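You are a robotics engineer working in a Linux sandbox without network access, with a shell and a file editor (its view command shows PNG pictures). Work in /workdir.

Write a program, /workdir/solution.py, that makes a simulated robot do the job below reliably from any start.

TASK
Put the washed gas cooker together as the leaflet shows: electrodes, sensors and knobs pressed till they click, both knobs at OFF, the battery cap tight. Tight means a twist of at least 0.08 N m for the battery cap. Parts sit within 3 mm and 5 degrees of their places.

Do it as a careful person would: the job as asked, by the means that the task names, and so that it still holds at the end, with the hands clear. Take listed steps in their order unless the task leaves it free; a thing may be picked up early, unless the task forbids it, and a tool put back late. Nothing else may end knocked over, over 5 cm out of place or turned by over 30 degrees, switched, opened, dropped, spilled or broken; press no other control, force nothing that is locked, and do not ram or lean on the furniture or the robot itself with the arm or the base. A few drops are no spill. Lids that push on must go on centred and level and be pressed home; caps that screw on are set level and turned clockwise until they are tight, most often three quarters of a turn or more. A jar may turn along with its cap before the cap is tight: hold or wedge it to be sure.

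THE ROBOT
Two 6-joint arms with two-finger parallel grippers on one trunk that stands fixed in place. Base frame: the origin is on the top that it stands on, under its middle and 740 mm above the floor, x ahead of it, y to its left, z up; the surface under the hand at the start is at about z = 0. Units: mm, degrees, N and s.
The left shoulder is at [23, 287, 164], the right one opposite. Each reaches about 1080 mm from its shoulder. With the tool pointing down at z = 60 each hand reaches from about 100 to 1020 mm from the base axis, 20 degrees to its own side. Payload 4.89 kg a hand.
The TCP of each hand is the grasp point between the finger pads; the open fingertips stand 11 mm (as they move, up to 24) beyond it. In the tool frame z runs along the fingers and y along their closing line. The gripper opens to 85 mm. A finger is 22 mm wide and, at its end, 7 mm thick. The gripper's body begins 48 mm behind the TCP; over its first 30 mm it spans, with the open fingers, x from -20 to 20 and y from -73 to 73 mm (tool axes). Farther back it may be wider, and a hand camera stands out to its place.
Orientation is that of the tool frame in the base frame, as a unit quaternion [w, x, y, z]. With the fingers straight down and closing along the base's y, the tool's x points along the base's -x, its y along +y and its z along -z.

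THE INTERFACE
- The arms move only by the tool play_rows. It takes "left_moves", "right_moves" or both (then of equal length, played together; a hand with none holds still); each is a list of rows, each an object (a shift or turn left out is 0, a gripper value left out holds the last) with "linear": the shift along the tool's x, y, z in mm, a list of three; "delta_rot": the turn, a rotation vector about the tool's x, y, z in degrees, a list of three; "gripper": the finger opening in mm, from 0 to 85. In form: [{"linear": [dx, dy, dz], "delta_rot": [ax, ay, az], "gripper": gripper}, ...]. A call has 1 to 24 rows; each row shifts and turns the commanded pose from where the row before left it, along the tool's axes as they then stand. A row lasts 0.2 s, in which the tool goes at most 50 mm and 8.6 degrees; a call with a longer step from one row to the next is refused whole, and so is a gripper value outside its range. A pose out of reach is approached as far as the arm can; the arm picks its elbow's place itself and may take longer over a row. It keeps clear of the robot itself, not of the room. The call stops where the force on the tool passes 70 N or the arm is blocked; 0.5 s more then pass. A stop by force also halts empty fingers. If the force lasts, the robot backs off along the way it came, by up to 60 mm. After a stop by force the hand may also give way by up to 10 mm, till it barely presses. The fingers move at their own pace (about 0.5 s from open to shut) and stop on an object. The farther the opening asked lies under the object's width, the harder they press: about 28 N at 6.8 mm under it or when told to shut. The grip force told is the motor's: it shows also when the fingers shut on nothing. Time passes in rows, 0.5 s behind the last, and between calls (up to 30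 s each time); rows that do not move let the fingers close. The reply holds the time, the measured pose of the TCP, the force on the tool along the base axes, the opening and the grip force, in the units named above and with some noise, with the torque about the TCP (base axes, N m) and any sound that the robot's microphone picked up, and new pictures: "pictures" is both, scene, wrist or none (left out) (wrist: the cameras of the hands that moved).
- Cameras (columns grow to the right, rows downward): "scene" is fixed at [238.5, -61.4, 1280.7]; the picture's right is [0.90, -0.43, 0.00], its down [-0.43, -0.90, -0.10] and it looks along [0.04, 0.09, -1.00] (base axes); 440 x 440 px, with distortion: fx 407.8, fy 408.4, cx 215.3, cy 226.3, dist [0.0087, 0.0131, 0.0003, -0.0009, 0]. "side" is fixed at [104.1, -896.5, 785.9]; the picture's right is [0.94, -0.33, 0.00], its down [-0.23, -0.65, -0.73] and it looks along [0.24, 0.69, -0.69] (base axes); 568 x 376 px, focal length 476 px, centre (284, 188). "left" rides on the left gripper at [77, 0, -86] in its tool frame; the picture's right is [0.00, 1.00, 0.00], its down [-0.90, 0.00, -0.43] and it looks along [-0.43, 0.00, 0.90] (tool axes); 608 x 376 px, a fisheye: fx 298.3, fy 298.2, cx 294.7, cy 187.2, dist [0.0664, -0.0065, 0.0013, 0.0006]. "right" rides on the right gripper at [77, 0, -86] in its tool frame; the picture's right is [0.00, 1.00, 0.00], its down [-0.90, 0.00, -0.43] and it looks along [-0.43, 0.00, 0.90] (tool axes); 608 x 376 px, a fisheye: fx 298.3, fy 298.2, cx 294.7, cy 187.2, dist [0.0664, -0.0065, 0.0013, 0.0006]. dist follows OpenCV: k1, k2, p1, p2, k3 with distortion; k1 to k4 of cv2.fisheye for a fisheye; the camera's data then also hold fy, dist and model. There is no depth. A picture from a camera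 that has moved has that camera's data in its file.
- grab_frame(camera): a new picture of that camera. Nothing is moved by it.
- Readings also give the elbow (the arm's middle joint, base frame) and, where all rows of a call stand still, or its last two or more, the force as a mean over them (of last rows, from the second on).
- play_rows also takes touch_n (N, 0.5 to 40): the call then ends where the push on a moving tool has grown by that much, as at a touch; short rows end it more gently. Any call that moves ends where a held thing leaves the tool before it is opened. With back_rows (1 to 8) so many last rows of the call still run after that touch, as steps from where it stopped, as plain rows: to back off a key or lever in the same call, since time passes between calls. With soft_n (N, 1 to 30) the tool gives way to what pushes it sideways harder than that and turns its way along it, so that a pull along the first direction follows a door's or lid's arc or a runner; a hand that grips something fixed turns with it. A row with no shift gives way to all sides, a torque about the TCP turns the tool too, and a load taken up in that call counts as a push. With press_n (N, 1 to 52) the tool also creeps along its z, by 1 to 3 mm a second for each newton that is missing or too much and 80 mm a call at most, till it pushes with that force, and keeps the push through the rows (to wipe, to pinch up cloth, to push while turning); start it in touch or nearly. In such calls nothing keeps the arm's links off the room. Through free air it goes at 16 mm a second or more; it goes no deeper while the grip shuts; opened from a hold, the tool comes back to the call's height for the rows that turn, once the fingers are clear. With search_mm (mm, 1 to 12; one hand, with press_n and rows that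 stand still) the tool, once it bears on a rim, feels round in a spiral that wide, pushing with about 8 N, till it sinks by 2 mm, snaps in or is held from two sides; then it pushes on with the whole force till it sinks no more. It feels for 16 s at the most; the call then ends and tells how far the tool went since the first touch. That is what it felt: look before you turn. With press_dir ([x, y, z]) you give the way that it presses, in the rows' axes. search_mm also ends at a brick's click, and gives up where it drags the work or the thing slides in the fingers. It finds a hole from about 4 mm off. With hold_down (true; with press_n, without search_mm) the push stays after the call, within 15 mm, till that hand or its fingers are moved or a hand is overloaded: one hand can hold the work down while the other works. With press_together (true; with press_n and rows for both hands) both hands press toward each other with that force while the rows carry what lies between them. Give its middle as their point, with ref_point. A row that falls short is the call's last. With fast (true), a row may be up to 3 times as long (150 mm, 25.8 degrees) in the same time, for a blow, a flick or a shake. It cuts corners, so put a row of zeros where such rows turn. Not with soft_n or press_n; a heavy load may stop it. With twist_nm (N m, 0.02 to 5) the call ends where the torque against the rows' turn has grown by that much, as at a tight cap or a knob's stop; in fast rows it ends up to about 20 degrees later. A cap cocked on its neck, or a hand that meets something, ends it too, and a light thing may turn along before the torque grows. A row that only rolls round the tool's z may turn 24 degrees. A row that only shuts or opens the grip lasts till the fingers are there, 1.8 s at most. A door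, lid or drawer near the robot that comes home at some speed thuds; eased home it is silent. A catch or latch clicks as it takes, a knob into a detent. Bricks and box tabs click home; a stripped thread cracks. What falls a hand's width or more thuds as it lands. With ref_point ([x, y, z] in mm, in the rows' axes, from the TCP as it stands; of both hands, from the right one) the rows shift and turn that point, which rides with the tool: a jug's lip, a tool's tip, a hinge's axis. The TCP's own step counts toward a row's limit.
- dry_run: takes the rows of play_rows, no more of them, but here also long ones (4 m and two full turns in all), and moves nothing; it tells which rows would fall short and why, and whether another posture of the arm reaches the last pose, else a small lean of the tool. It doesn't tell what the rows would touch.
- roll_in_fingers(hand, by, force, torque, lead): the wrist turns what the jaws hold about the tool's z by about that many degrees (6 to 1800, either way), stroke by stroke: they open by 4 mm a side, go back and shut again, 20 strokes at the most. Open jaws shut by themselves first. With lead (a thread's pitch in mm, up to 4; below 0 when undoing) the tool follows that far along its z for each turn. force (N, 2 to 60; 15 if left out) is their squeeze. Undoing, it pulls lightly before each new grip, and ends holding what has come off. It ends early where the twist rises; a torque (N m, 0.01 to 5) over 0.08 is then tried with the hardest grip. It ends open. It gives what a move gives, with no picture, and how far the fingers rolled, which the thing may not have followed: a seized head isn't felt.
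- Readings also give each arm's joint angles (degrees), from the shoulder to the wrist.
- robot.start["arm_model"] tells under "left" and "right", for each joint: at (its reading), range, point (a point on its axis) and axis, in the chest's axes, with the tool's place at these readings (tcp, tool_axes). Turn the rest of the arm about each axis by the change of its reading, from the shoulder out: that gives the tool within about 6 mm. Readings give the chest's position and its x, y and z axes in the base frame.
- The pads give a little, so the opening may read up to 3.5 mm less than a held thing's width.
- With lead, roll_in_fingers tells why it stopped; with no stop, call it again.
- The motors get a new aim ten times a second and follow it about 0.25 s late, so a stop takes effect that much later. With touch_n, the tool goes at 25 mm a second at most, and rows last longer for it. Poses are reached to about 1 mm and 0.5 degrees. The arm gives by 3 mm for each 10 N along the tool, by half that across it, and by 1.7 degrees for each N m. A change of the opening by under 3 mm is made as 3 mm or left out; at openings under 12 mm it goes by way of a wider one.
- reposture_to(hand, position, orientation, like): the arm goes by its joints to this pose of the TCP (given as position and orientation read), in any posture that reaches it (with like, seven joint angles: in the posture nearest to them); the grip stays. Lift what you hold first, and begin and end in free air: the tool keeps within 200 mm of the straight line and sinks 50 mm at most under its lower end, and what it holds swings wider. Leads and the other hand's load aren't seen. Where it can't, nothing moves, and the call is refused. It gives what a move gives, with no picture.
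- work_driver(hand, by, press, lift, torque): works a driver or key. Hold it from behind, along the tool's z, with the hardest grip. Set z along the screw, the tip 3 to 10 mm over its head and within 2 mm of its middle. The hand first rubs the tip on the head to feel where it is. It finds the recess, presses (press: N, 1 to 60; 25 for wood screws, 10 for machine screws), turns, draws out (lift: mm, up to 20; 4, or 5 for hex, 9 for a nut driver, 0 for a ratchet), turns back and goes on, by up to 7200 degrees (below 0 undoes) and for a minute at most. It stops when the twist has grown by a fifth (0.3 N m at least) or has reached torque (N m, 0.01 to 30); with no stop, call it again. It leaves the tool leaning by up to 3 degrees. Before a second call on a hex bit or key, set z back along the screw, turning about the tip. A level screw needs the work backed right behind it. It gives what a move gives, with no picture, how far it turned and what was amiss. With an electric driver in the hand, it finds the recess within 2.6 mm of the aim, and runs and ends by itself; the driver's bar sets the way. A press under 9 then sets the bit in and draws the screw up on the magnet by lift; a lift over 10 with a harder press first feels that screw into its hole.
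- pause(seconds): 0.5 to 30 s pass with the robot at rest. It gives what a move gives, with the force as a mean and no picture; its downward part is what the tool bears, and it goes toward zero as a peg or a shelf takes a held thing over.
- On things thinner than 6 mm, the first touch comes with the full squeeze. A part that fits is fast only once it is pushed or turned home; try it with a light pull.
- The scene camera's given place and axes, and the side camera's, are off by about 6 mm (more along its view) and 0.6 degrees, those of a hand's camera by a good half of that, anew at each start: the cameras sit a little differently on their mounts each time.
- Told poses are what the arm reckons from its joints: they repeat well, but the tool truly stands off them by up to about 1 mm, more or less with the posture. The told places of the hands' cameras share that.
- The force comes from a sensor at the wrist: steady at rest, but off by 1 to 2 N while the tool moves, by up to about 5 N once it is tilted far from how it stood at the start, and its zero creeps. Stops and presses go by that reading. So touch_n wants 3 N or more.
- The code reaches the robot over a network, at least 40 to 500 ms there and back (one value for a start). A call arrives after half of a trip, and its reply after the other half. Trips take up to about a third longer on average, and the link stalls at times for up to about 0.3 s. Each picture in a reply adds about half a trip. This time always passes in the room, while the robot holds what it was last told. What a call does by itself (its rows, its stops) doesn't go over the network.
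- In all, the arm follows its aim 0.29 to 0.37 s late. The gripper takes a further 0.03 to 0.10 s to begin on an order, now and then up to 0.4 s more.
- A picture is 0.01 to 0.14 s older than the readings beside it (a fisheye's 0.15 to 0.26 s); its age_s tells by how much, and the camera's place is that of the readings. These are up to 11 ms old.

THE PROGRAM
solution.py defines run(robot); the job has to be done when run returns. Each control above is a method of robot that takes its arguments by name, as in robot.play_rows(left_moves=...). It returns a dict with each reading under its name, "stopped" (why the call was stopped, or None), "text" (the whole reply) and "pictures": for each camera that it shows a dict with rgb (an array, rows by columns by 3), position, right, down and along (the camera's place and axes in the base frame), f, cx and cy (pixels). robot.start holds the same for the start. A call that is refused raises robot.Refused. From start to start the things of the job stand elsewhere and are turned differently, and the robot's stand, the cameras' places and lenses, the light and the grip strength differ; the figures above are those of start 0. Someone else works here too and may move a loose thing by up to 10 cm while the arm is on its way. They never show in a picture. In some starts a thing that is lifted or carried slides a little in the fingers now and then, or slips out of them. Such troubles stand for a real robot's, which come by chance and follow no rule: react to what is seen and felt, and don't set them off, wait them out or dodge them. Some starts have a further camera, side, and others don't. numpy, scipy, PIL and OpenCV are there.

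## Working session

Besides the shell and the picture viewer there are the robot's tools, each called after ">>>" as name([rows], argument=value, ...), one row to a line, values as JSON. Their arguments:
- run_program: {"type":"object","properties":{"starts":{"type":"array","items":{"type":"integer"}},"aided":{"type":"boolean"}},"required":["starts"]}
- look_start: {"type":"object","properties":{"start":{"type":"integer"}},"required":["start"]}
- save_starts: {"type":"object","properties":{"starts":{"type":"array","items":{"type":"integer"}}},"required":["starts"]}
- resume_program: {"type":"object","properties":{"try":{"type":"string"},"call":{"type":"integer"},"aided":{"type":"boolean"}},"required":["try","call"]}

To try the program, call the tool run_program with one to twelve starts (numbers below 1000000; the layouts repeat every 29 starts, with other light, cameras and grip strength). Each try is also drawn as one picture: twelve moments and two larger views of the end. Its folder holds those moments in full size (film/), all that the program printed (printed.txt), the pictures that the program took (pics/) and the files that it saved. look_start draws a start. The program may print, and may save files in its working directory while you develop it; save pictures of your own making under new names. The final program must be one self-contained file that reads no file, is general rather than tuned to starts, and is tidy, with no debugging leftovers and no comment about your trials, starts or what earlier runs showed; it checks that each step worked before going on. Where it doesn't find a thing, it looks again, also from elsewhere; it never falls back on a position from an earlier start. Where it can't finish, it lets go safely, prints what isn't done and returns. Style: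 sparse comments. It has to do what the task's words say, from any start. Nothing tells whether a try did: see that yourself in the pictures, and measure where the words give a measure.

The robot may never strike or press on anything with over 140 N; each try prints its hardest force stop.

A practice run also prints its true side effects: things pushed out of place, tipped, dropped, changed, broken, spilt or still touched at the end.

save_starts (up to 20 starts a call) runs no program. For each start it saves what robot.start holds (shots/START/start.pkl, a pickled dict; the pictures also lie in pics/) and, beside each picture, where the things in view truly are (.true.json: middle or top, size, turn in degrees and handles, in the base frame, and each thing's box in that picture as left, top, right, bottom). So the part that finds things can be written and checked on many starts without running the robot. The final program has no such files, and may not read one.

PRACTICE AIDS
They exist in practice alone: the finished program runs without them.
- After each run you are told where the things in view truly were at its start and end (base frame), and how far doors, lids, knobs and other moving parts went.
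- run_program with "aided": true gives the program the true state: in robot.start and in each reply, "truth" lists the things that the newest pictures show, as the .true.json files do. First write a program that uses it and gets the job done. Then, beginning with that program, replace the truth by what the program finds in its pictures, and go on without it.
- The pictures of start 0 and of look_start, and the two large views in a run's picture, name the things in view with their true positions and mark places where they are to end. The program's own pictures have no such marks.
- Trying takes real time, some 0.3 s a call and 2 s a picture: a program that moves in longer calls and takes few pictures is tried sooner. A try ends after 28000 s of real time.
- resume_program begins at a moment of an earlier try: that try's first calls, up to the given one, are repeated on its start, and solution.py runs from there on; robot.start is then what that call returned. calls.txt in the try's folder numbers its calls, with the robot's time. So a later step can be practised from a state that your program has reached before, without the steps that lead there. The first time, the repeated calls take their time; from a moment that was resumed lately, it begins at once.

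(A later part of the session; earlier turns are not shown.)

>>> run_program(starts=[212,213,214,215,216,217,218,219,220,221,222,223])

```text
start 212: the program ran to its end; ended at 1398 s after 410 calls; force stops 0; side effects: none; picture: runs/028_start212/film.png
truly, at the start (base frame, mm): gas cooker body middle [446.0, 500.0, 43.0], turned -90.0 degrees; large spill ring middle [304.0, 818.0, 8.0], turned 177.0 degrees; large burner head middle [236.0, 99.0, 10.0], turned 12.0 degrees; large flame ring middle [354.0, 981.0, 6.0], turned -10.0 degrees; large burner cap middle [382.0, 58.0, 7.0], turned 81.0 degrees; pan support middle [572.0, 825.0, 30.0], turned 97.0 degrees; knob bezel middle [83.0, 798.0, 4.0], turned -176.0 degrees; small spill ring middle [347.0, 202.0, 8.0], turned -94.0 degrees; small burner head middle [168.0, 1009.0, 10.0], turned -151.0 degrees; small flame ring middle [84.0, 192.0, 6.0], turned -59.0 degrees; small burner cap middle [442.0, 993.0, 7.0], turned -57.0 degrees; pan support middle [543.0, 166.0, 30.0], turned -150.0 degrees; knob bezel middle [365.0, -40.0, 4.0], turned -41.0 degrees; ignition battery middle [110.0, 581.0, 25.0], turned 16.0 degrees; white spark electrode middle [176.0, 543.0, 5.0], turned 76.0 degrees; copper flame sensor middle [166.0, 478.0, 5.0], turned 90.0 degrees
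truly, at the end (base frame, mm): gas cooker body middle [446.0, 500.0, 43.0], turned -90.0 degrees; large spill ring middle [476.0, 604.0, 70.0], turned 147.0 degrees; large burner head middle [477.0, 603.0, 78.0], turned 56.0 degrees; large flame ring middle [477.0, 603.0, 89.0], turned -85.0 degrees; large burner cap middle [477.0, 602.0, 96.0], turned 111.0 degrees; pan support middle [477.0, 397.0, 92.0], turned 90.0 degrees; knob bezel middle [354.0, 604.0, 66.0], turned 124.0 degrees; small spill ring middle [477.0, 396.0, 70.0], turned -79.0 degrees; small burner head middle [477.0, 397.0, 78.0], turned 119.0 degrees; small flame ring middle [477.0, 397.0, 89.0], turned -14.0 degrees; small burner cap middle [477.0, 397.0, 96.0], turned 161.0 degrees; pan support middle [476.0, 603.0, 92.0], turned -180.0 degrees; knob bezel middle [354.0, 397.0, 66.0], turned 118.0 degrees; ignition battery middle [354.0, 500.0, 57.0], turned 1.0 degrees; white spark electrode middle [499.0, 419.0, 86.0], turned 116.0 degrees; copper flame sensor middle [499.0, 375.0, 86.0], turned 149.0 degrees
seated 20 retries 9 drops 3 0 skipped []

start 213: the program ran to its end; ended at 1362 s after 406 calls; force stops 0; side effects: none; picture: runs/028_start213/film.png
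truly, at the start (base frame, mm): gas cooker body middle [456.0, -105.0, 43.0], turned -92.0 degrees; large spill ring middle [119.0, 238.0, 8.0], turned -87.0 degrees; large burner head middle [308.0, -619.0, 10.0], turned -112.0 degrees; large flame ring middle [260.0, 103.0, 6.0], turned 0.0 degrees; large burner cap middle [556.0, -586.0, 7.0], turned 91.0 degrees; pan support middle [576.0, 257.0, 30.0], turned 179.0 degrees; knob bezel middle [172.0, -166.0, 4.0], turned 169.0 degrees; small spill ring middle [322.0, -398.0, 8.0], turned -85.0 degrees; small burner head middle [237.0, 285.0, 10.0], turned -173.0 degrees; small flame ring middle [199.0, -494.0, 6.0], turned 5.0 degrees; small burner cap middle [424.0, 206.0, 7.0], turned 22.0 degrees; pan support middle [535.0, -427.0, 30.0], turned -94.0 degrees; knob bezel middle [116.0, -84.0, 4.0], turned 30.0 degrees; ignition battery middle [290.0, -133.0, 25.0], turned -35.0 degrees; white spark electrode middle [195.0, -91.0, 5.0], turned -173.0 degrees; copper flame sensor middle [266.0, -221.0, 5.0], turned 117.0 degrees
truly, at the end (base frame, mm): gas cooker body middle [456.0, -105.0, 43.0], turned -92.0 degrees; large spill ring middle [490.0, -3.0, 70.0], turned 92.0 degrees; large burner head middle [491.0, -3.0, 78.0], turned -8.0 degrees; large flame ring middle [491.0, -3.0, 89.0], turned 30.0 degrees; large burner cap middle [491.0, -3.0, 96.0], turned 119.0 degrees; pan support middle [484.0, -210.0, 92.0], turned 88.0 degrees; knob bezel middle [362.0, -206.0, 66.0], turned 152.0 degrees; small spill ring middle [485.0, -208.0, 70.0], turned -41.0 degrees; small burner head middle [485.0, -209.0, 78.0], turned -159.0 degrees; small flame ring middle [485.0, -209.0, 89.0], turned 34.0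 degrees; small burner cap middle [486.0, -208.0, 96.0], turned -26.0 degrees; pan support middle [490.0, -3.0, 92.0], turned -91.0 degrees; knob bezel middle [367.0, 1.0, 66.0], turned -2.0 degrees; ignition battery middle [364.0, -103.0, 57.0], turned -6.0 degrees; white spark electrode middle [507.0, -187.0, 86.0], turned 156.0 degrees; copper flame sensor middle [517.0, -31.0, 86.0], turned 61.0 degrees
seated 20 retries 8 drops 0 0 skipped []

start 214: the program ran to its end; ended at 1290 s after 420 calls; force stops 0; side effects: none; picture: runs/028_start214/film.png
truly, at the start (base frame, mm): gas cooker body middle [453.0, 195.0, 43.0], turned -89.0 degrees; large spill ring middle [315.0, 508.0, 8.0], turned -89.0 degrees; large burner head middle [91.0, -201.0, 10.0], turned 35.0 degrees; large flame ring middle [178.0, 498.0, 6.0], turned -52.0 degrees; large burner cap middle [392.0, -322.0, 7.0], turned 167.0 degrees; pan support middle [542.0, 594.0, 30.0], turned 161.0 degrees; knob bezel middle [122.0, 705.0, 4.0], turned 104.0 degrees; small spill ring middle [420.0, -117.0, 8.0], turned -80.0 degrees; small burner head middle [397.0, 685.0, 10.0], turned 40.0 degrees; small flame ring middle [254.0, -274.0, 6.0], turned -119.0 degrees; small burner cap middle [250.0, 629.0, 7.0], turned 162.0 degrees; pan support middle [590.0, -180.0, 30.0], turned -80.0 degrees; knob bezel middle [178.0, -79.0, 4.0], turned 72.0 degrees; ignition battery middle [284.0, 132.0, 25.0], turned -174.0 degrees; white spark electrode middle [242.0, 332.0, 5.0], turned 39.0 degrees; copper flame sensor middle [97.0, 144.0, 4.0], turned 170.0 degrees
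truly, at the end (base frame, mm): gas cooker body middle [452.0, 195.0, 43.0], turned -89.0 degrees; large spill ring middle [481.0, 299.0, 70.0], turned -178.0 degrees; large burner head middle [482.0, 299.0, 78.0], turned -24.0 degrees; large flame ring middle [482.0, 299.0, 89.0], turned -66.0 degrees; large burner cap middle [482.0, 299.0, 96.0], turned -42.0 degrees; pan support middle [482.0, 298.0, 92.0], turned 92.0 degrees; knob bezel middle [360.0, 297.0, 66.0], turned 0.0 degrees; small spill ring middle [484.0, 92.0, 70.0], turned -64.0 degrees; small burner head middle [485.0, 93.0, 78.0], turned -19.0 degrees; small flame ring middle [485.0, 93.0, 89.0], turned -119.0 degrees; small burner cap middle [486.0, 92.0, 96.0], turned 87.0 degrees; pan support middle [486.0, 93.0, 92.0], turned 1.0 degrees; knob bezel middle [362.0, 90.0, 66.0], turned 102.0 degrees; ignition battery middle [360.0, 193.0, 57.0], turned -173.0 degrees; white spark electrode middle [507.0, 115.0, 86.0], turned 106.0 degrees; copper flame sensor middle [508.0, 71.0, 86.0], turned -63.0 degrees
seated 20 retries 7 drops 0 0 skipped []

start 215: the program ran to its end; ended at 1061 s after 342 calls; force stops 0; side effects: none; picture: runs/028_start215/film.png
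truly, at the start (base frame, mm): gas cooker body middle [446.0, 0.0, 43.0], turned -90.0 degrees; large spill ring middle [341.0, 323.0, 8.0], turned -94.0 degrees; large burner head middle [202.0, -373.0, 10.0], turned -62.0 degrees; large flame ring middle [275.0, 481.0, 6.0], turned -155.0 degrees; large burner cap middle [528.0, -455.0, 7.0], turned -156.0 degrees; pan support middle [558.0, 348.0, 30.0], turned 25.0 degrees; knob bezel middle [169.0, 234.0, 4.0], turned 105.0 degrees; small spill ring middle [327.0, -299.0, 8.0], turned -89.0 degrees; small burner head middle [190.0, 317.0, 10.0], turned -122.0 degrees; small flame ring middle [409.0, -491.0, 6.0], turned 42.0 degrees; small burner cap middle [374.0, 490.0, 7.0], turned 2.0 degrees; pan support middle [505.0, -316.0, 30.0], turned 91.0 degrees; knob bezel middle [370.0, -413.0, 4.0], turned 83.0 degrees; ignition battery middle [218.0, -134.0, 25.0], turned 24.0 degrees; white spark electrode middle [153.0, 54.0, 5.0], turned 120.0 degrees; copper flame sensor middle [111.0, 64.0, 5.0], turned 117.0 degrees
truly, at the end (base frame, mm): gas cooker body middle [446.0, 0.0, 43.0], turned -90.0 degrees; large spill ring middle [478.0, 103.0, 70.0], turned -169.0 degrees; large burner head middle [476.0, 103.0, 78.0], turned 88.0 degrees; large flame ring middle [477.0, 103.0, 89.0], turned -160.0 degrees; large burner cap middle [477.0, 103.0, 96.0], turned -141.0 degrees; pan support middle [478.0, 103.0, 92.0], turned 0.0 degrees; knob bezel middle [353.0, 103.0, 66.0], turned 120.0 degrees; small spill ring middle [477.0, -103.0, 70.0], turned -119.0 degrees; small burner head middle [477.0, -103.0, 78.0], turned -92.0 degrees; small flame ring middle [477.0, -103.0, 89.0], turned 86.0 degrees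; small burner cap middle [477.0, -103.0, 96.0], turned -28.0 degrees; pan support middle [477.0, -103.0, 92.0], turned -179.0 degrees; knob bezel middle [354.0, -103.0, 66.0], turned 99.0 degrees; ignition battery middle [353.0, 0.0, 57.0], turned 39.0 degrees; copper flame sensor middle [504.0, 76.0, 86.0], turned -10.0 degrees; gas knob middle [354.0, 103.0, 83.0], turned -89.0 degrees
seated 20 retries 5 drops 0 0 skipped []

start 216: the program ran to its end; ended at 1254 s after 390 calls; force stops 0; side effects: none; picture: runs/028_start216/film.png
truly, at the start (base frame, mm): gas cooker body middle [456.0, 186.0, 43.0], turned -91.0 degrees; large spill ring middle [350.0, 517.0, 8.0], turned -96.0 degrees; large burner head middle [233.0, -108.0, 10.0], turned 121.0 degrees; large flame ring middle [218.0, 728.0, 6.0], turned -173.0 degrees; large burner cap middle [382.0, -110.0, 7.0], turned -77.0 degrees; pan support middle [577.0, 537.0, 30.0], turned -18.0 degrees; knob bezel middle [54.0, 543.0, 4.0], turned 77.0 degrees; small spill ring middle [110.0, -189.0, 8.0], turned -80.0 degrees; small burner head middle [237.0, 533.0, 10.0], turned -94.0 degrees; small flame ring middle [483.0, -297.0, 6.0], turned -125.0 degrees; small burner cap middle [344.0, 655.0, 7.0], turned -71.0 degrees; pan support middle [522.0, -151.0, 30.0], turned 6.0 degrees; knob bezel middle [232.0, -219.0, 4.0], turned -55.0 degrees; ignition battery middle [149.0, 243.0, 25.0], turned -37.0 degrees; white spark electrode middle [246.0, 265.0, 4.0], turned -175.0 degrees; copper flame sensor middle [172.0, 141.0, 5.0], turned -145.0 degrees
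truly, at the end (base frame, mm): gas cooker body middle [456.0, 186.0, 43.0], turned -91.0 degrees; large spill ring middle [489.0, 289.0, 70.0], turned -172.0 degrees; large burner head middle [489.0, 289.0, 78.0], turned 166.0 degrees; large flame ring middle [490.0, 289.0, 89.0], turned 96.0 degrees; large burner cap middle [491.0, 289.0, 96.0], turned -32.0 degrees; pan support middle [489.0, 289.0, 92.0], turned -1.0 degrees; knob bezel middle [363.0, 84.0, 66.0], turned -162.0 degrees; small spill ring middle [486.0, 82.0, 70.0], turned -156.0 degrees; small burner head middle [486.0, 83.0, 78.0], turned -141.0 degrees; small flame ring middle [486.0, 83.0, 89.0], turned -81.0 degrees; small burner cap middle [487.0, 83.0, 96.0], turned -132.0 degrees; pan support middle [486.0, 83.0, 92.0], turned 89.0 degrees; knob bezel middle [367.0, 291.0, 66.0], turned 50.0 degrees; ignition battery middle [364.0, 188.0, 57.0], turned 22.0 degrees; white spark electrode middle [508.0, 105.0, 86.0], turned 104.0 degrees; copper flame sensor middle [516.0, 261.0, 86.0], turned 67.0 degrees
seated 20 retries 7 drops 0 0 skipped []

start 217: the program ran to its end; ended at 1170 s after 345 calls; force stops 0; side effects: none; picture: runs/028_start217/film.png
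truly, at the start (base frame, mm): gas cooker body middle [462.0, 11.0, 43.0], turned -91.0 degrees; large spill ring middle [319.0, 368.0, 8.0], turned 22.0 degrees; large burner head middle [209.0, -288.0, 10.0], turned 153.0 degrees; large flame ring middle [311.0, 534.0, 6.0], turned 7.0 degrees; large burner cap middle [386.0, -372.0, 7.0], turned 74.0 degrees; pan support middle [602.0, 387.0, 30.0], turned 73.0 degrees; knob bezel middle [88.0, 198.0, 4.0], turned -141.0 degrees; small spill ring middle [207.0, -444.0, 8.0], turned -38.0 degrees; small burner head middle [195.0, 385.0, 10.0], turned -98.0 degrees; small flame ring middle [382.0, -497.0, 6.0], turned -82.0 degrees; small burner cap middle [462.0, 470.0, 7.0], turned 168.0 degrees; pan support middle [621.0, -345.0, 30.0], turned -167.0 degrees; knob bezel middle [160.0, -115.0, 4.0], turned -177.0 degrees; ignition battery middle [192.0, -9.0, 25.0], turned 46.0 degrees; white spark electrode middle [213.0, 130.0, 5.0], turned -124.0 degrees; copper flame sensor middle [217.0, -110.0, 5.0], turned -103.0 degrees
truly, at the end (base frame, mm): gas cooker body middle [462.0, 11.0, 43.0], turned -91.0 degrees; large spill ring middle [493.0, 114.0, 70.0], turned -24.0 degrees; large burner head middle [494.0, 114.0, 78.0], turned 123.0 degrees; large flame ring middle [494.0, 114.0, 89.0], turned 7.0 degrees; large burner cap middle [494.0, 114.0, 96.0], turned 134.0 degrees; pan support middle [494.0, 114.0, 92.0], turned 89.0 degrees; knob bezel middle [368.0, -91.0, 66.0], turned -111.0 degrees; small spill ring middle [492.0, -91.0, 70.0], turned -9.0 degrees; small burner head middle [492.0, -92.0, 78.0], turned 80.0 degrees; small flame ring middle [492.0, -92.0, 89.0], turned 171.0 degrees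; small burner cap middle [493.0, -93.0, 96.0], turned 137.0 degrees; pan support middle [491.0, -92.0, 92.0], turned 179.0 degrees; knob bezel middle [371.0, 116.0, 66.0], turned -178.0 degrees; ignition battery middle [370.0, 13.0, 57.0], turned 75.0 degrees; gas knob middle [371.0, 116.0, 83.0], turned -90.0 degrees; gas knob middle [368.0, -90.0, 83.0], turned -90.0 degrees
seated 20 retries 5 drops 0 0 skipped []

start 218: the program ran to its end; ended at 1199 s after 382 calls; force stops 0; side effects: none; picture: runs/028_start218/film.png
truly, at the start (base frame, mm): gas cooker body middle [446.0, -100.0, 43.0], turned -90.0 degrees; large spill ring middle [384.0, 224.0, 8.0], turned -81.0 degrees; large burner head middle [95.0, -228.0, 10.0], turned -123.0 degrees; large flame ring middle [235.0, 374.0, 6.0], turned 135.0 degrees; large burner cap middle [538.0, -585.0, 7.0], turned -91.0 degrees; pan support middle [599.0, 243.0, 30.0], turned -97.0 degrees; knob bezel middle [132.0, -59.0, 4.0], turned 144.0 degrees; small spill ring middle [280.0, -603.0, 8.0], turned 12.0 degrees; small burner head middle [108.0, 229.0, 10.0], turned 28.0 degrees; small flame ring middle [234.0, -476.0, 6.0], turned 16.0 degrees; small burner cap middle [448.0, 391.0, 7.0], turned 127.0 degrees; pan support middle [426.0, -416.0, 30.0], turned -98.0 degrees; knob bezel middle [206.0, -373.0, 4.0], turned -103.0 degrees; ignition battery middle [281.0, -46.0, 25.0], turned -172.0 degrees; white spark electrode middle [172.0, 20.0, 5.0], turned -103.0 degrees; copper flame sensor middle [156.0, -127.0, 5.0], turned -136.0 degrees
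truly, at the end (base frame, mm): gas cooker body middle [446.0, -100.0, 43.0], turned -90.0 degrees; large spill ring middle [477.0, 3.0, 70.0], turned -156.0 degrees; large burner head middle [477.0, 3.0, 78.0], turned 176.0 degrees; large flame ring middle [478.0, 3.0, 89.0], turned 165.0 degrees; large burner cap middle [478.0, 2.0, 96.0], turned -61.0 degrees; pan support middle [476.0, -203.0, 92.0], turned 180.0 degrees; knob bezel middle [354.0, 4.0, 66.0], turned 173.0 degrees; small spill ring middle [476.0, -203.0, 70.0], turned 100.0 degrees; small burner head middle [477.0, -203.0, 78.0], turned -107.0 degrees; small flame ring middle [477.0, -203.0, 89.0], turned 45.0 degrees; small burner cap middle [478.0, -203.0, 96.0], turned 66.0 degrees; pan support middle [477.0, 3.0, 92.0], turned -90.0 degrees; knob bezel middle [354.0, -203.0, 66.0], turned 17.0 degrees; ignition battery middle [354.0, -100.0, 57.0], turned -143.0 degrees; white spark electrode middle [499.0, -181.0, 86.0], turned 18.0 degrees; copper flame sensor middle [504.0, -24.0, 86.0], turned 81.0 degrees
seated 20 retries 6 drops 0 0 skipped []

start 219: the program ran to its end; ended at 1500 s after 387 calls; force stops 0; side effects: none; picture: runs/028_start219/film.png
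truly, at the start (base frame, mm): gas cooker body middle [460.0, 1.0, 43.0], turned -89.0 degrees; large spill ring middle [413.0, 338.0, 8.0], turned -67.0 degrees; large burner head middle [192.0, -367.0, 10.0], turned -124.0 degrees; large flame ring middle [153.0, 532.0, 6.0], turned 141.0 degrees; large burner cap middle [444.0, -506.0, 7.0], turned 175.0 degrees; pan support middle [610.0, 325.0, 30.0], turned 12.0 degrees; knob bezel middle [221.0, 351.0, 4.0], turned 14.0 degrees; small spill ring middle [398.0, -349.0, 8.0], turned -90.0 degrees; small burner head middle [132.0, 230.0, 10.0], turned -127.0 degrees; small flame ring middle [361.0, -486.0, 6.0], turned -63.0 degrees; small burner cap middle [567.0, 487.0, 7.0], turned 82.0 degrees; pan support middle [571.0, -345.0, 30.0], turned -21.0 degrees; knob bezel middle [166.0, -61.0, 4.0], turned -158.0 degrees; ignition battery middle [288.0, 50.0, 25.0], turned 121.0 degrees; white spark electrode middle [214.0, 84.0, 5.0], turned 110.0 degrees; copper flame sensor middle [177.0, -14.0, 4.0], turned -58.0 degrees
truly, at the end (base frame, mm): gas cooker body middle [460.0, 1.0, 43.0], turned -89.0 degrees; large spill ring middle [489.0, 104.0, 70.0], turned -81.0 degrees; large burner head middle [489.0, 105.0, 78.0], turned 62.0 degrees; large flame ring middle [489.0, 105.0, 89.0], turned 147.0 degrees; large burner cap middle [490.0, 105.0, 96.0], turned -123.0 degrees; pan support middle [490.0, 105.0, 92.0], turned 0.0 degrees; knob bezel middle [370.0, -103.0, 66.0], turned -118.0 degrees; small spill ring middle [492.0, -102.0, 70.0], turned -41.0 degrees; small burner head middle [492.0, -102.0, 78.0], turned -76.0 degrees; small flame ring middle [492.0, -102.0, 89.0], turned -17.0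 degrees; small burner cap middle [493.0, -101.0, 96.0], turned 128.0 degrees; pan support middle [492.0, -102.0, 92.0], turned 1.0 degrees; knob bezel middle [366.0, 103.0, 66.0], turned -157.0 degrees; ignition battery middle [367.0, 0.0, 57.0], turned 152.0 degrees; white spark electrode middle [514.0, -79.0, 86.0], turned 50.0 degrees; copper flame sensor middle [517.0, 78.0, 86.0], turned 117.0 degrees
seated 20 retries 8 drops 2 0 skipped []

start 220: the program ran to its end; ended at 1187 s after 372 calls; force stops 0; side effects: none; picture: runs/028_start220/film.png
truly, at the start (base frame, mm): gas cooker body middle [446.0, 200.0, 43.0], turned -90.0 degrees; large spill ring middle [228.0, 530.0, 8.0], turned 6.0 degrees; large burner head middle [227.0, -336.0, 10.0], turned 159.0 degrees; large flame ring middle [335.0, 729.0, 6.0], turned 89.0 degrees; large burner cap middle [282.0, -200.0, 7.0], turned -76.0 degrees; pan support middle [589.0, 534.0, 30.0], turned -112.0 degrees; knob bezel middle [245.0, 388.0, 4.0], turned 17.0 degrees; small spill ring middle [423.0, -167.0, 8.0], turned -71.0 degrees; small burner head middle [178.0, 687.0, 10.0], turned 91.0 degrees; small flame ring middle [128.0, -72.0, 6.0], turned 152.0 degrees; small burner cap middle [426.0, 567.0, 7.0], turned -174.0 degrees; pan support middle [615.0, -160.0, 30.0], turned 92.0 degrees; knob bezel middle [253.0, -106.0, 4.0], turned -40.0 degrees; ignition battery middle [285.0, 230.0, 25.0], turned 24.0 degrees; white spark electrode middle [213.0, 318.0, 5.0], turned 57.0 degrees; copper flame sensor middle [180.0, 161.0, 5.0], turned 37.0 degrees
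truly, at the end (base frame, mm): gas cooker body middle [446.0, 200.0, 43.0], turned -90.0 degrees; large spill ring middle [477.0, 302.0, 70.0], turned -100.0 degrees; large burner head middle [477.0, 303.0, 78.0], turned -97.0 degrees; large flame ring middle [477.0, 303.0, 89.0], turned 29.0 degrees; large burner cap middle [478.0, 303.0, 96.0], turned -16.0 degrees; pan support middle [477.0, 302.0, 92.0], turned -180.0 degrees; knob bezel middle [353.0, 97.0, 66.0], turned -27.0 degrees; small spill ring middle [477.0, 97.0, 70.0], turned -56.0 degrees; small burner head middle [478.0, 97.0, 78.0], turned 1.0 degrees; small flame ring middle [478.0, 97.0, 89.0], turned -132.0 degrees; small burner cap middle [479.0, 97.0, 96.0], turned 140.0 degrees; pan support middle [477.0, 97.0, 92.0], turned 90.0 degrees; knob bezel middle [355.0, 303.0, 66.0], turned 20.0 degrees; ignition battery middle [354.0, 199.0, 57.0], turned 9.0 degrees; white spark electrode middle [499.0, 119.0, 86.0], turned 23.0 degrees; copper flame sensor middle [504.0, 276.0, 86.0], turned 64.0 degrees
seated 20 retries 6 drops 1 0 skipped []

start 221: the program ran to its end; ended at 1259 s after 385 calls; force stops 0; side effects: none; picture: runs/028_start221/film.png
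truly, at the start (base frame, mm): gas cooker body middle [461.0, 219.0, 43.0], turned -89.0 degrees; large spill ring middle [331.0, 556.0, 8.0], turned -95.0 degrees; large burner head middle [159.0, -168.0, 10.0], turned 49.0 degrees; large flame ring middle [251.0, 739.0, 6.0], turned -125.0 degrees; large burner cap middle [316.0, -321.0, 7.0], turned -62.0 degrees; pan support middle [578.0, 567.0, 30.0], turned -72.0 degrees; knob bezel middle [115.0, 151.0, 4.0], turned -95.0 degrees; small spill ring middle [385.0, -190.0, 8.0], turned 15.0 degrees; small burner head middle [168.0, 645.0, 10.0], turned 92.0 degrees; small flame ring middle [158.0, -28.0, 6.0], turned -175.0 degrees; small burner cap middle [366.0, 666.0, 7.0], turned -86.0 degrees; pan support middle [599.0, -183.0, 30.0], turned 89.0 degrees; knob bezel middle [258.0, -205.0, 4.0], turned -167.0 degrees; ignition battery middle [178.0, 167.0, 25.0], turned -73.0 degrees; white spark electrode middle [264.0, 339.0, 5.0], turned -24.0 degrees; copper flame sensor middle [280.0, 124.0, 5.0], turned -117.0 degrees
truly, at the end (base frame, mm): gas cooker body middle [461.0, 219.0, 43.0], turned -89.0 degrees; large spill ring middle [491.0, 323.0, 70.0], turned -170.0 degrees; large burner head middle [489.0, 323.0, 78.0], turned 145.0 degrees; large flame ring middle [490.0, 323.0, 89.0], turned 166.0 degrees; large burner cap middle [491.0, 323.0, 96.0], turned 11.0 degrees; pan support middle [490.0, 323.0, 92.0], turned -89.0 degrees; knob bezel middle [366.0, 321.0, 66.0], turned -63.0 degrees; small spill ring middle [494.0, 118.0, 70.0], turned 31.0 degrees; small burner head middle [493.0, 117.0, 78.0], turned 3.0 degrees; small flame ring middle [494.0, 117.0, 89.0], turned -115.0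 degrees; small burner cap middle [494.0, 117.0, 96.0], turned -145.0 degrees; pan support middle [494.0, 117.0, 92.0], turned 91.0 degrees; knob bezel middle [371.0, 114.0, 66.0], turned -106.0 degrees; copper flame sensor middle [516.0, 95.0, 86.0], turned 72.0 degrees; gas knob middle [371.0, 115.0, 83.0], turned -89.0 degrees; white spark electrode middle [515.0, 140.0, 86.0], turned 103.0 degrees
seated 20 retries 8 drops 1 0 skipped []

start 222: the program ran to its end; ended at 1491 s after 417 calls; force stops 0; side effects: none; picture: runs/028_start222/film.png
truly, at the start (base frame, mm): gas cooker body middle [444.0, -3.0, 43.0], turned -89.0 degrees; large spill ring middle [350.0, 315.0, 8.0], turned -164.0 degrees; large burner head middle [350.0, -521.0, 10.0], turned 32.0 degrees; large flame ring middle [197.0, 443.0, 6.0], turned -2.0 degrees; large burner cap middle [477.0, -418.0, 7.0], turned 19.0 degrees; pan support middle [632.0, 318.0, 30.0], turned -168.0 degrees; knob bezel middle [184.0, 227.0, 4.0], turned 22.0 degrees; small spill ring middle [319.0, -342.0, 8.0], turned -93.0 degrees; small burner head middle [313.0, 460.0, 10.0], turned -96.0 degrees; small flame ring middle [195.0, -281.0, 6.0], turned -156.0 degrees; small burner cap middle [548.0, 480.0, 7.0], turned 81.0 degrees; pan support middle [666.0, -351.0, 30.0], turned -94.0 degrees; knob bezel middle [116.0, 36.0, 4.0], turned -33.0 degrees; ignition battery middle [258.0, -128.0, 25.0], turned 168.0 degrees; white spark electrode middle [278.0, 35.0, 5.0], turned 94.0 degrees; copper flame sensor middle [184.0, -46.0, 5.0], turned 73.0 degrees
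truly, at the end (base frame, mm): gas cooker body middle [444.0, -3.0, 43.0], turned -89.0 degrees; large spill ring middle [474.0, 101.0, 70.0], turned -163.0 degrees; large burner head middle [473.0, 101.0, 78.0], turned 124.0 degrees; large flame ring middle [474.0, 101.0, 89.0], turned 14.0 degrees; large burner cap middle [475.0, 101.0, 96.0], turned 30.0 degrees; pan support middle [473.0, 102.0, 92.0], turned -179.0 degrees; knob bezel middle [354.0, -108.0, 66.0], turned 24.0 degrees; small spill ring middle [478.0, -106.0, 70.0], turned -17.0 degrees; small burner head middle [478.0, -105.0, 78.0], turned -140.0 degrees; small flame ring middle [478.0, -105.0, 89.0], turned 174.0 degrees; small burner cap middle [479.0, -105.0, 96.0], turned 127.0 degrees; pan support middle [478.0, -105.0, 92.0], turned -88.0 degrees; knob bezel middle [350.0, 98.0, 66.0], turned -93.0 degrees; ignition battery middle [352.0, -5.0, 57.0], turned -176.0 degrees; copper flame sensor middle [501.0, 74.0, 86.0], turned -85.0 degrees; gas knob middle [350.0, 98.0, 83.0], turned -89.0 degrees
seated 20 retries 8 drops 1 0 skipped []

start 223: the program ran to its end; ended at 1459 s after 380 calls; force stops 0; side effects: none; picture: runs/028_start223/film.png
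truly, at the start (base frame, mm): gas cooker body middle [455.0, 204.0, 43.0], turned -90.0 degrees; large spill ring middle [385.0, 527.0, 8.0], turned 165.0 degrees; large burner head middle [75.0, -161.0, 10.0], turned 65.0 degrees; large flame ring middle [87.0, 650.0, 6.0], turned -12.0 degrees; large burner cap middle [496.0, -274.0, 7.0], turned -94.0 degrees; pan support middle [635.0, 561.0, 30.0], turned -48.0 degrees; knob bezel middle [175.0, 276.0, 4.0], turned 152.0 degrees; small spill ring middle [242.0, -135.0, 8.0], turned 118.0 degrees; small burner head middle [214.0, 600.0, 10.0], turned 19.0 degrees; small flame ring middle [189.0, -273.0, 6.0], turned 160.0 degrees; small burner cap middle [334.0, 715.0, 7.0], turned -166.0 degrees; pan support middle [501.0, -120.0, 30.0], turned -99.0 degrees; knob bezel middle [163.0, -6.0, 4.0], turned -90.0 degrees; ignition battery middle [271.0, 233.0, 29.0], turned -89.0 degrees; white spark electrode middle [177.0, 291.0, 13.0], turned -179.0 degrees; copper flame sensor middle [192.0, 152.0, 5.0], turned -138.0 degrees
truly, at the end (base frame, mm): gas cooker body middle [455.0, 204.0, 43.0], turned -90.0 degrees; large spill ring middle [486.0, 306.0, 70.0], turned 91.0 degrees; large burner head middle [485.0, 307.0, 78.0], turned -175.0 degrees; large flame ring middle [485.0, 307.0, 89.0], turned -132.0 degrees; large burner cap middle [485.0, 307.0, 96.0], turned 11.0 degrees; pan support middle [486.0, 307.0, 92.0], turned -90.0 degrees; knob bezel middle [364.0, 100.0, 66.0], turned -163.0 degrees; small spill ring middle [487.0, 100.0, 70.0], turned 162.0 degrees; small burner head middle [487.0, 101.0, 78.0], turned -56.0 degrees; small flame ring middle [487.0, 100.0, 89.0], turned 129.0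 degrees; small burner cap middle [487.0, 100.0, 96.0], turned 132.0 degrees; pan support middle [487.0, 100.0, 92.0], turned -90.0 degrees; knob bezel middle [363.0, 306.0, 66.0], turned -27.0 degrees; ignition battery middle [363.0, 203.0, 57.0], turned -90.0 degrees; white spark electrode middle [509.0, 123.0, 86.0], turned 64.0 degrees; copper flame sensor middle [513.0, 280.0, 86.0], turned 70.0 degrees
seated 20 retries 6 drops 2 0 skipped []
```

```bash
cd /workdir && ls && python3 dev/story.py '028_*' 2>&1 | head -120
```

```text
__pycache__
build.sh
data
dev
final.sh
hunts
mont.py
old
pics
runs
shots
solution.py
src
start0
v
##### 028_start212
1 senso #43: Sl sd | Dl seen0.71 ok pushT
2 elect #72: Sl sd | Dl seen0.52 ok pushT
3 elect #103: Sl sd | Dl seen0.41 ok pushT
4 ring #132: Dl ok ex(476,604,69 t0 0.52) COMB(476,604,69 t0 0.51)
5 ring #153: Dl ok ex(477,396,69 t0 0.55)
11 cap #232: Dl DROP | ex(537,517,68 t0 0.8) Dl DROP | ex(528,502,68 t0 0.78) Dl ok
12 suppo #270: Dl pr4.3 sp1.3 ok ex(476,603,65 t0 0.78)
15 bezel #311: Dl DROP | ex(421,206,3 t5 0.65) Dl/t5 ok
##### 028_start213
1 senso #65: Sl sd | Dr seen0.52 ok pushT
3 elect #120: Sl sd | Dr seen0.65 ok pushT
5 ring #175: Dl pr-3.2 ok
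9 ring #225: Dr ok?0.39 ex(484,-211,89 t0 0.46) COMB(484,-211,89 t0 0.63)
##### 028_start214
  missing ['battery'] 18
0 senso #64: Dl pr-4.5 seen0.57 ok pushT
1 senso #87: Sl sd | Dl pr-6.8 seen0.65 ok pushT
18 knob #349: Dl look0.0 srch | Dl look0.0 ok pushF Dl | Dl ok
##### 028_start215
8 ring #177: Dl look0.1 srch | Dl ok
##### 028_start216
  missing ['knob bezel'] 17
0 senso #58: Dl seen0.53 ok pushT
15 bezel #296: Dl <the arm cannot lift it> | Dl pr-3.9 ok ex(363,84,66 t0 0.61)
##### 028_start217
5 ring #126: Sl sd | Dl pr-3.1 ok ex(492,-91,69 t0 0.53)
##### 028_start218
  missing ['battery'] 21
  missing ['battery'] 27
3 elect #126: Dl srch <it is not in the hand> | Sl sd | Dr ok
##### 028_start219
4 ring #127: Dl ok ex(489,104,69 t0 0.61)
7 head #169: Dl DROP | ex(144,222,10 t0 0.73) Dl ok
8 ring #196: Dl pr3.2 sp1.5 ok ex(488,105,88 t0 0.48) COMB(488,105,88 t0 0.65)
15 bezel #297: Dr DROP | ex(220,351,4 t0 0.75) Dr ok
##### 028_start220
1 senso #50: Dl pr-5.5 seen0.71 ok pushT
3 elect #95: Sl sd | Dl seen0.72 ok pushT
5 ring #140: Dl ok ex(478,97,69 t0 0.54)
15 bezel #267: Dl DROP | ex(244,390,4 t0 0.65) Dl srch <it is not in the hand> | Dl ok ex(354,97,66 t0 0.59)
##### 028_start221
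1 senso #55: Sl DROP | ex(338,4,6 t121 0.53) srch <room> | Sl look0.36 <it holds fast where it> | Sl sd | Dl ok
2 elect #111: Sl sd | Dl seen0.62 ok pushT
##### 028_start222
0 senso #32: Sr sd | Dr pr-6.9 seen0.6 ok ex(501,75,85 t0 0.69) pushT
1 senso #67: Sr sd | Dr pr-5. seen0.55 ok pushT
3 elect #129: Sl sd | Dl seen0.71 ok pushT
8 ring #211: Dl ok ex(474,101,89 t0 0.49) COMB(474,101,89 t0 0.63)
9 ring #233: Dr ok?0.39 ex(477,-105,88 t0 0.42) COMB(477,-106,89 t0 0.6)
13 suppo #292: Dr DROP | ex(653,-322,4 t0 0.78) Dr ok
15 bezel #329: Dl ok ex(354,-109,65 t5 0.52) COMB(354,-108,66 t0 0.54)
##### 028_start223
0 senso #35: Dl seen0.77 ok pushT
1 senso #58: Dr seen0.72 ok pushT
4 ring #132: Dl ok ex(486,306,69 t0 0.54)
9 ring #196: Dr ok?0.38 ex(487,101,89 t0 0.46) COMB(487,101,89 t0 0.61)
11 cap #233: Dl DROP | ex(336,713,7 t0 0.83) Dl ok
18 knob #331: Dl | Dl DROP | ex(271,426,12 t0 0.74) Dl ok
```

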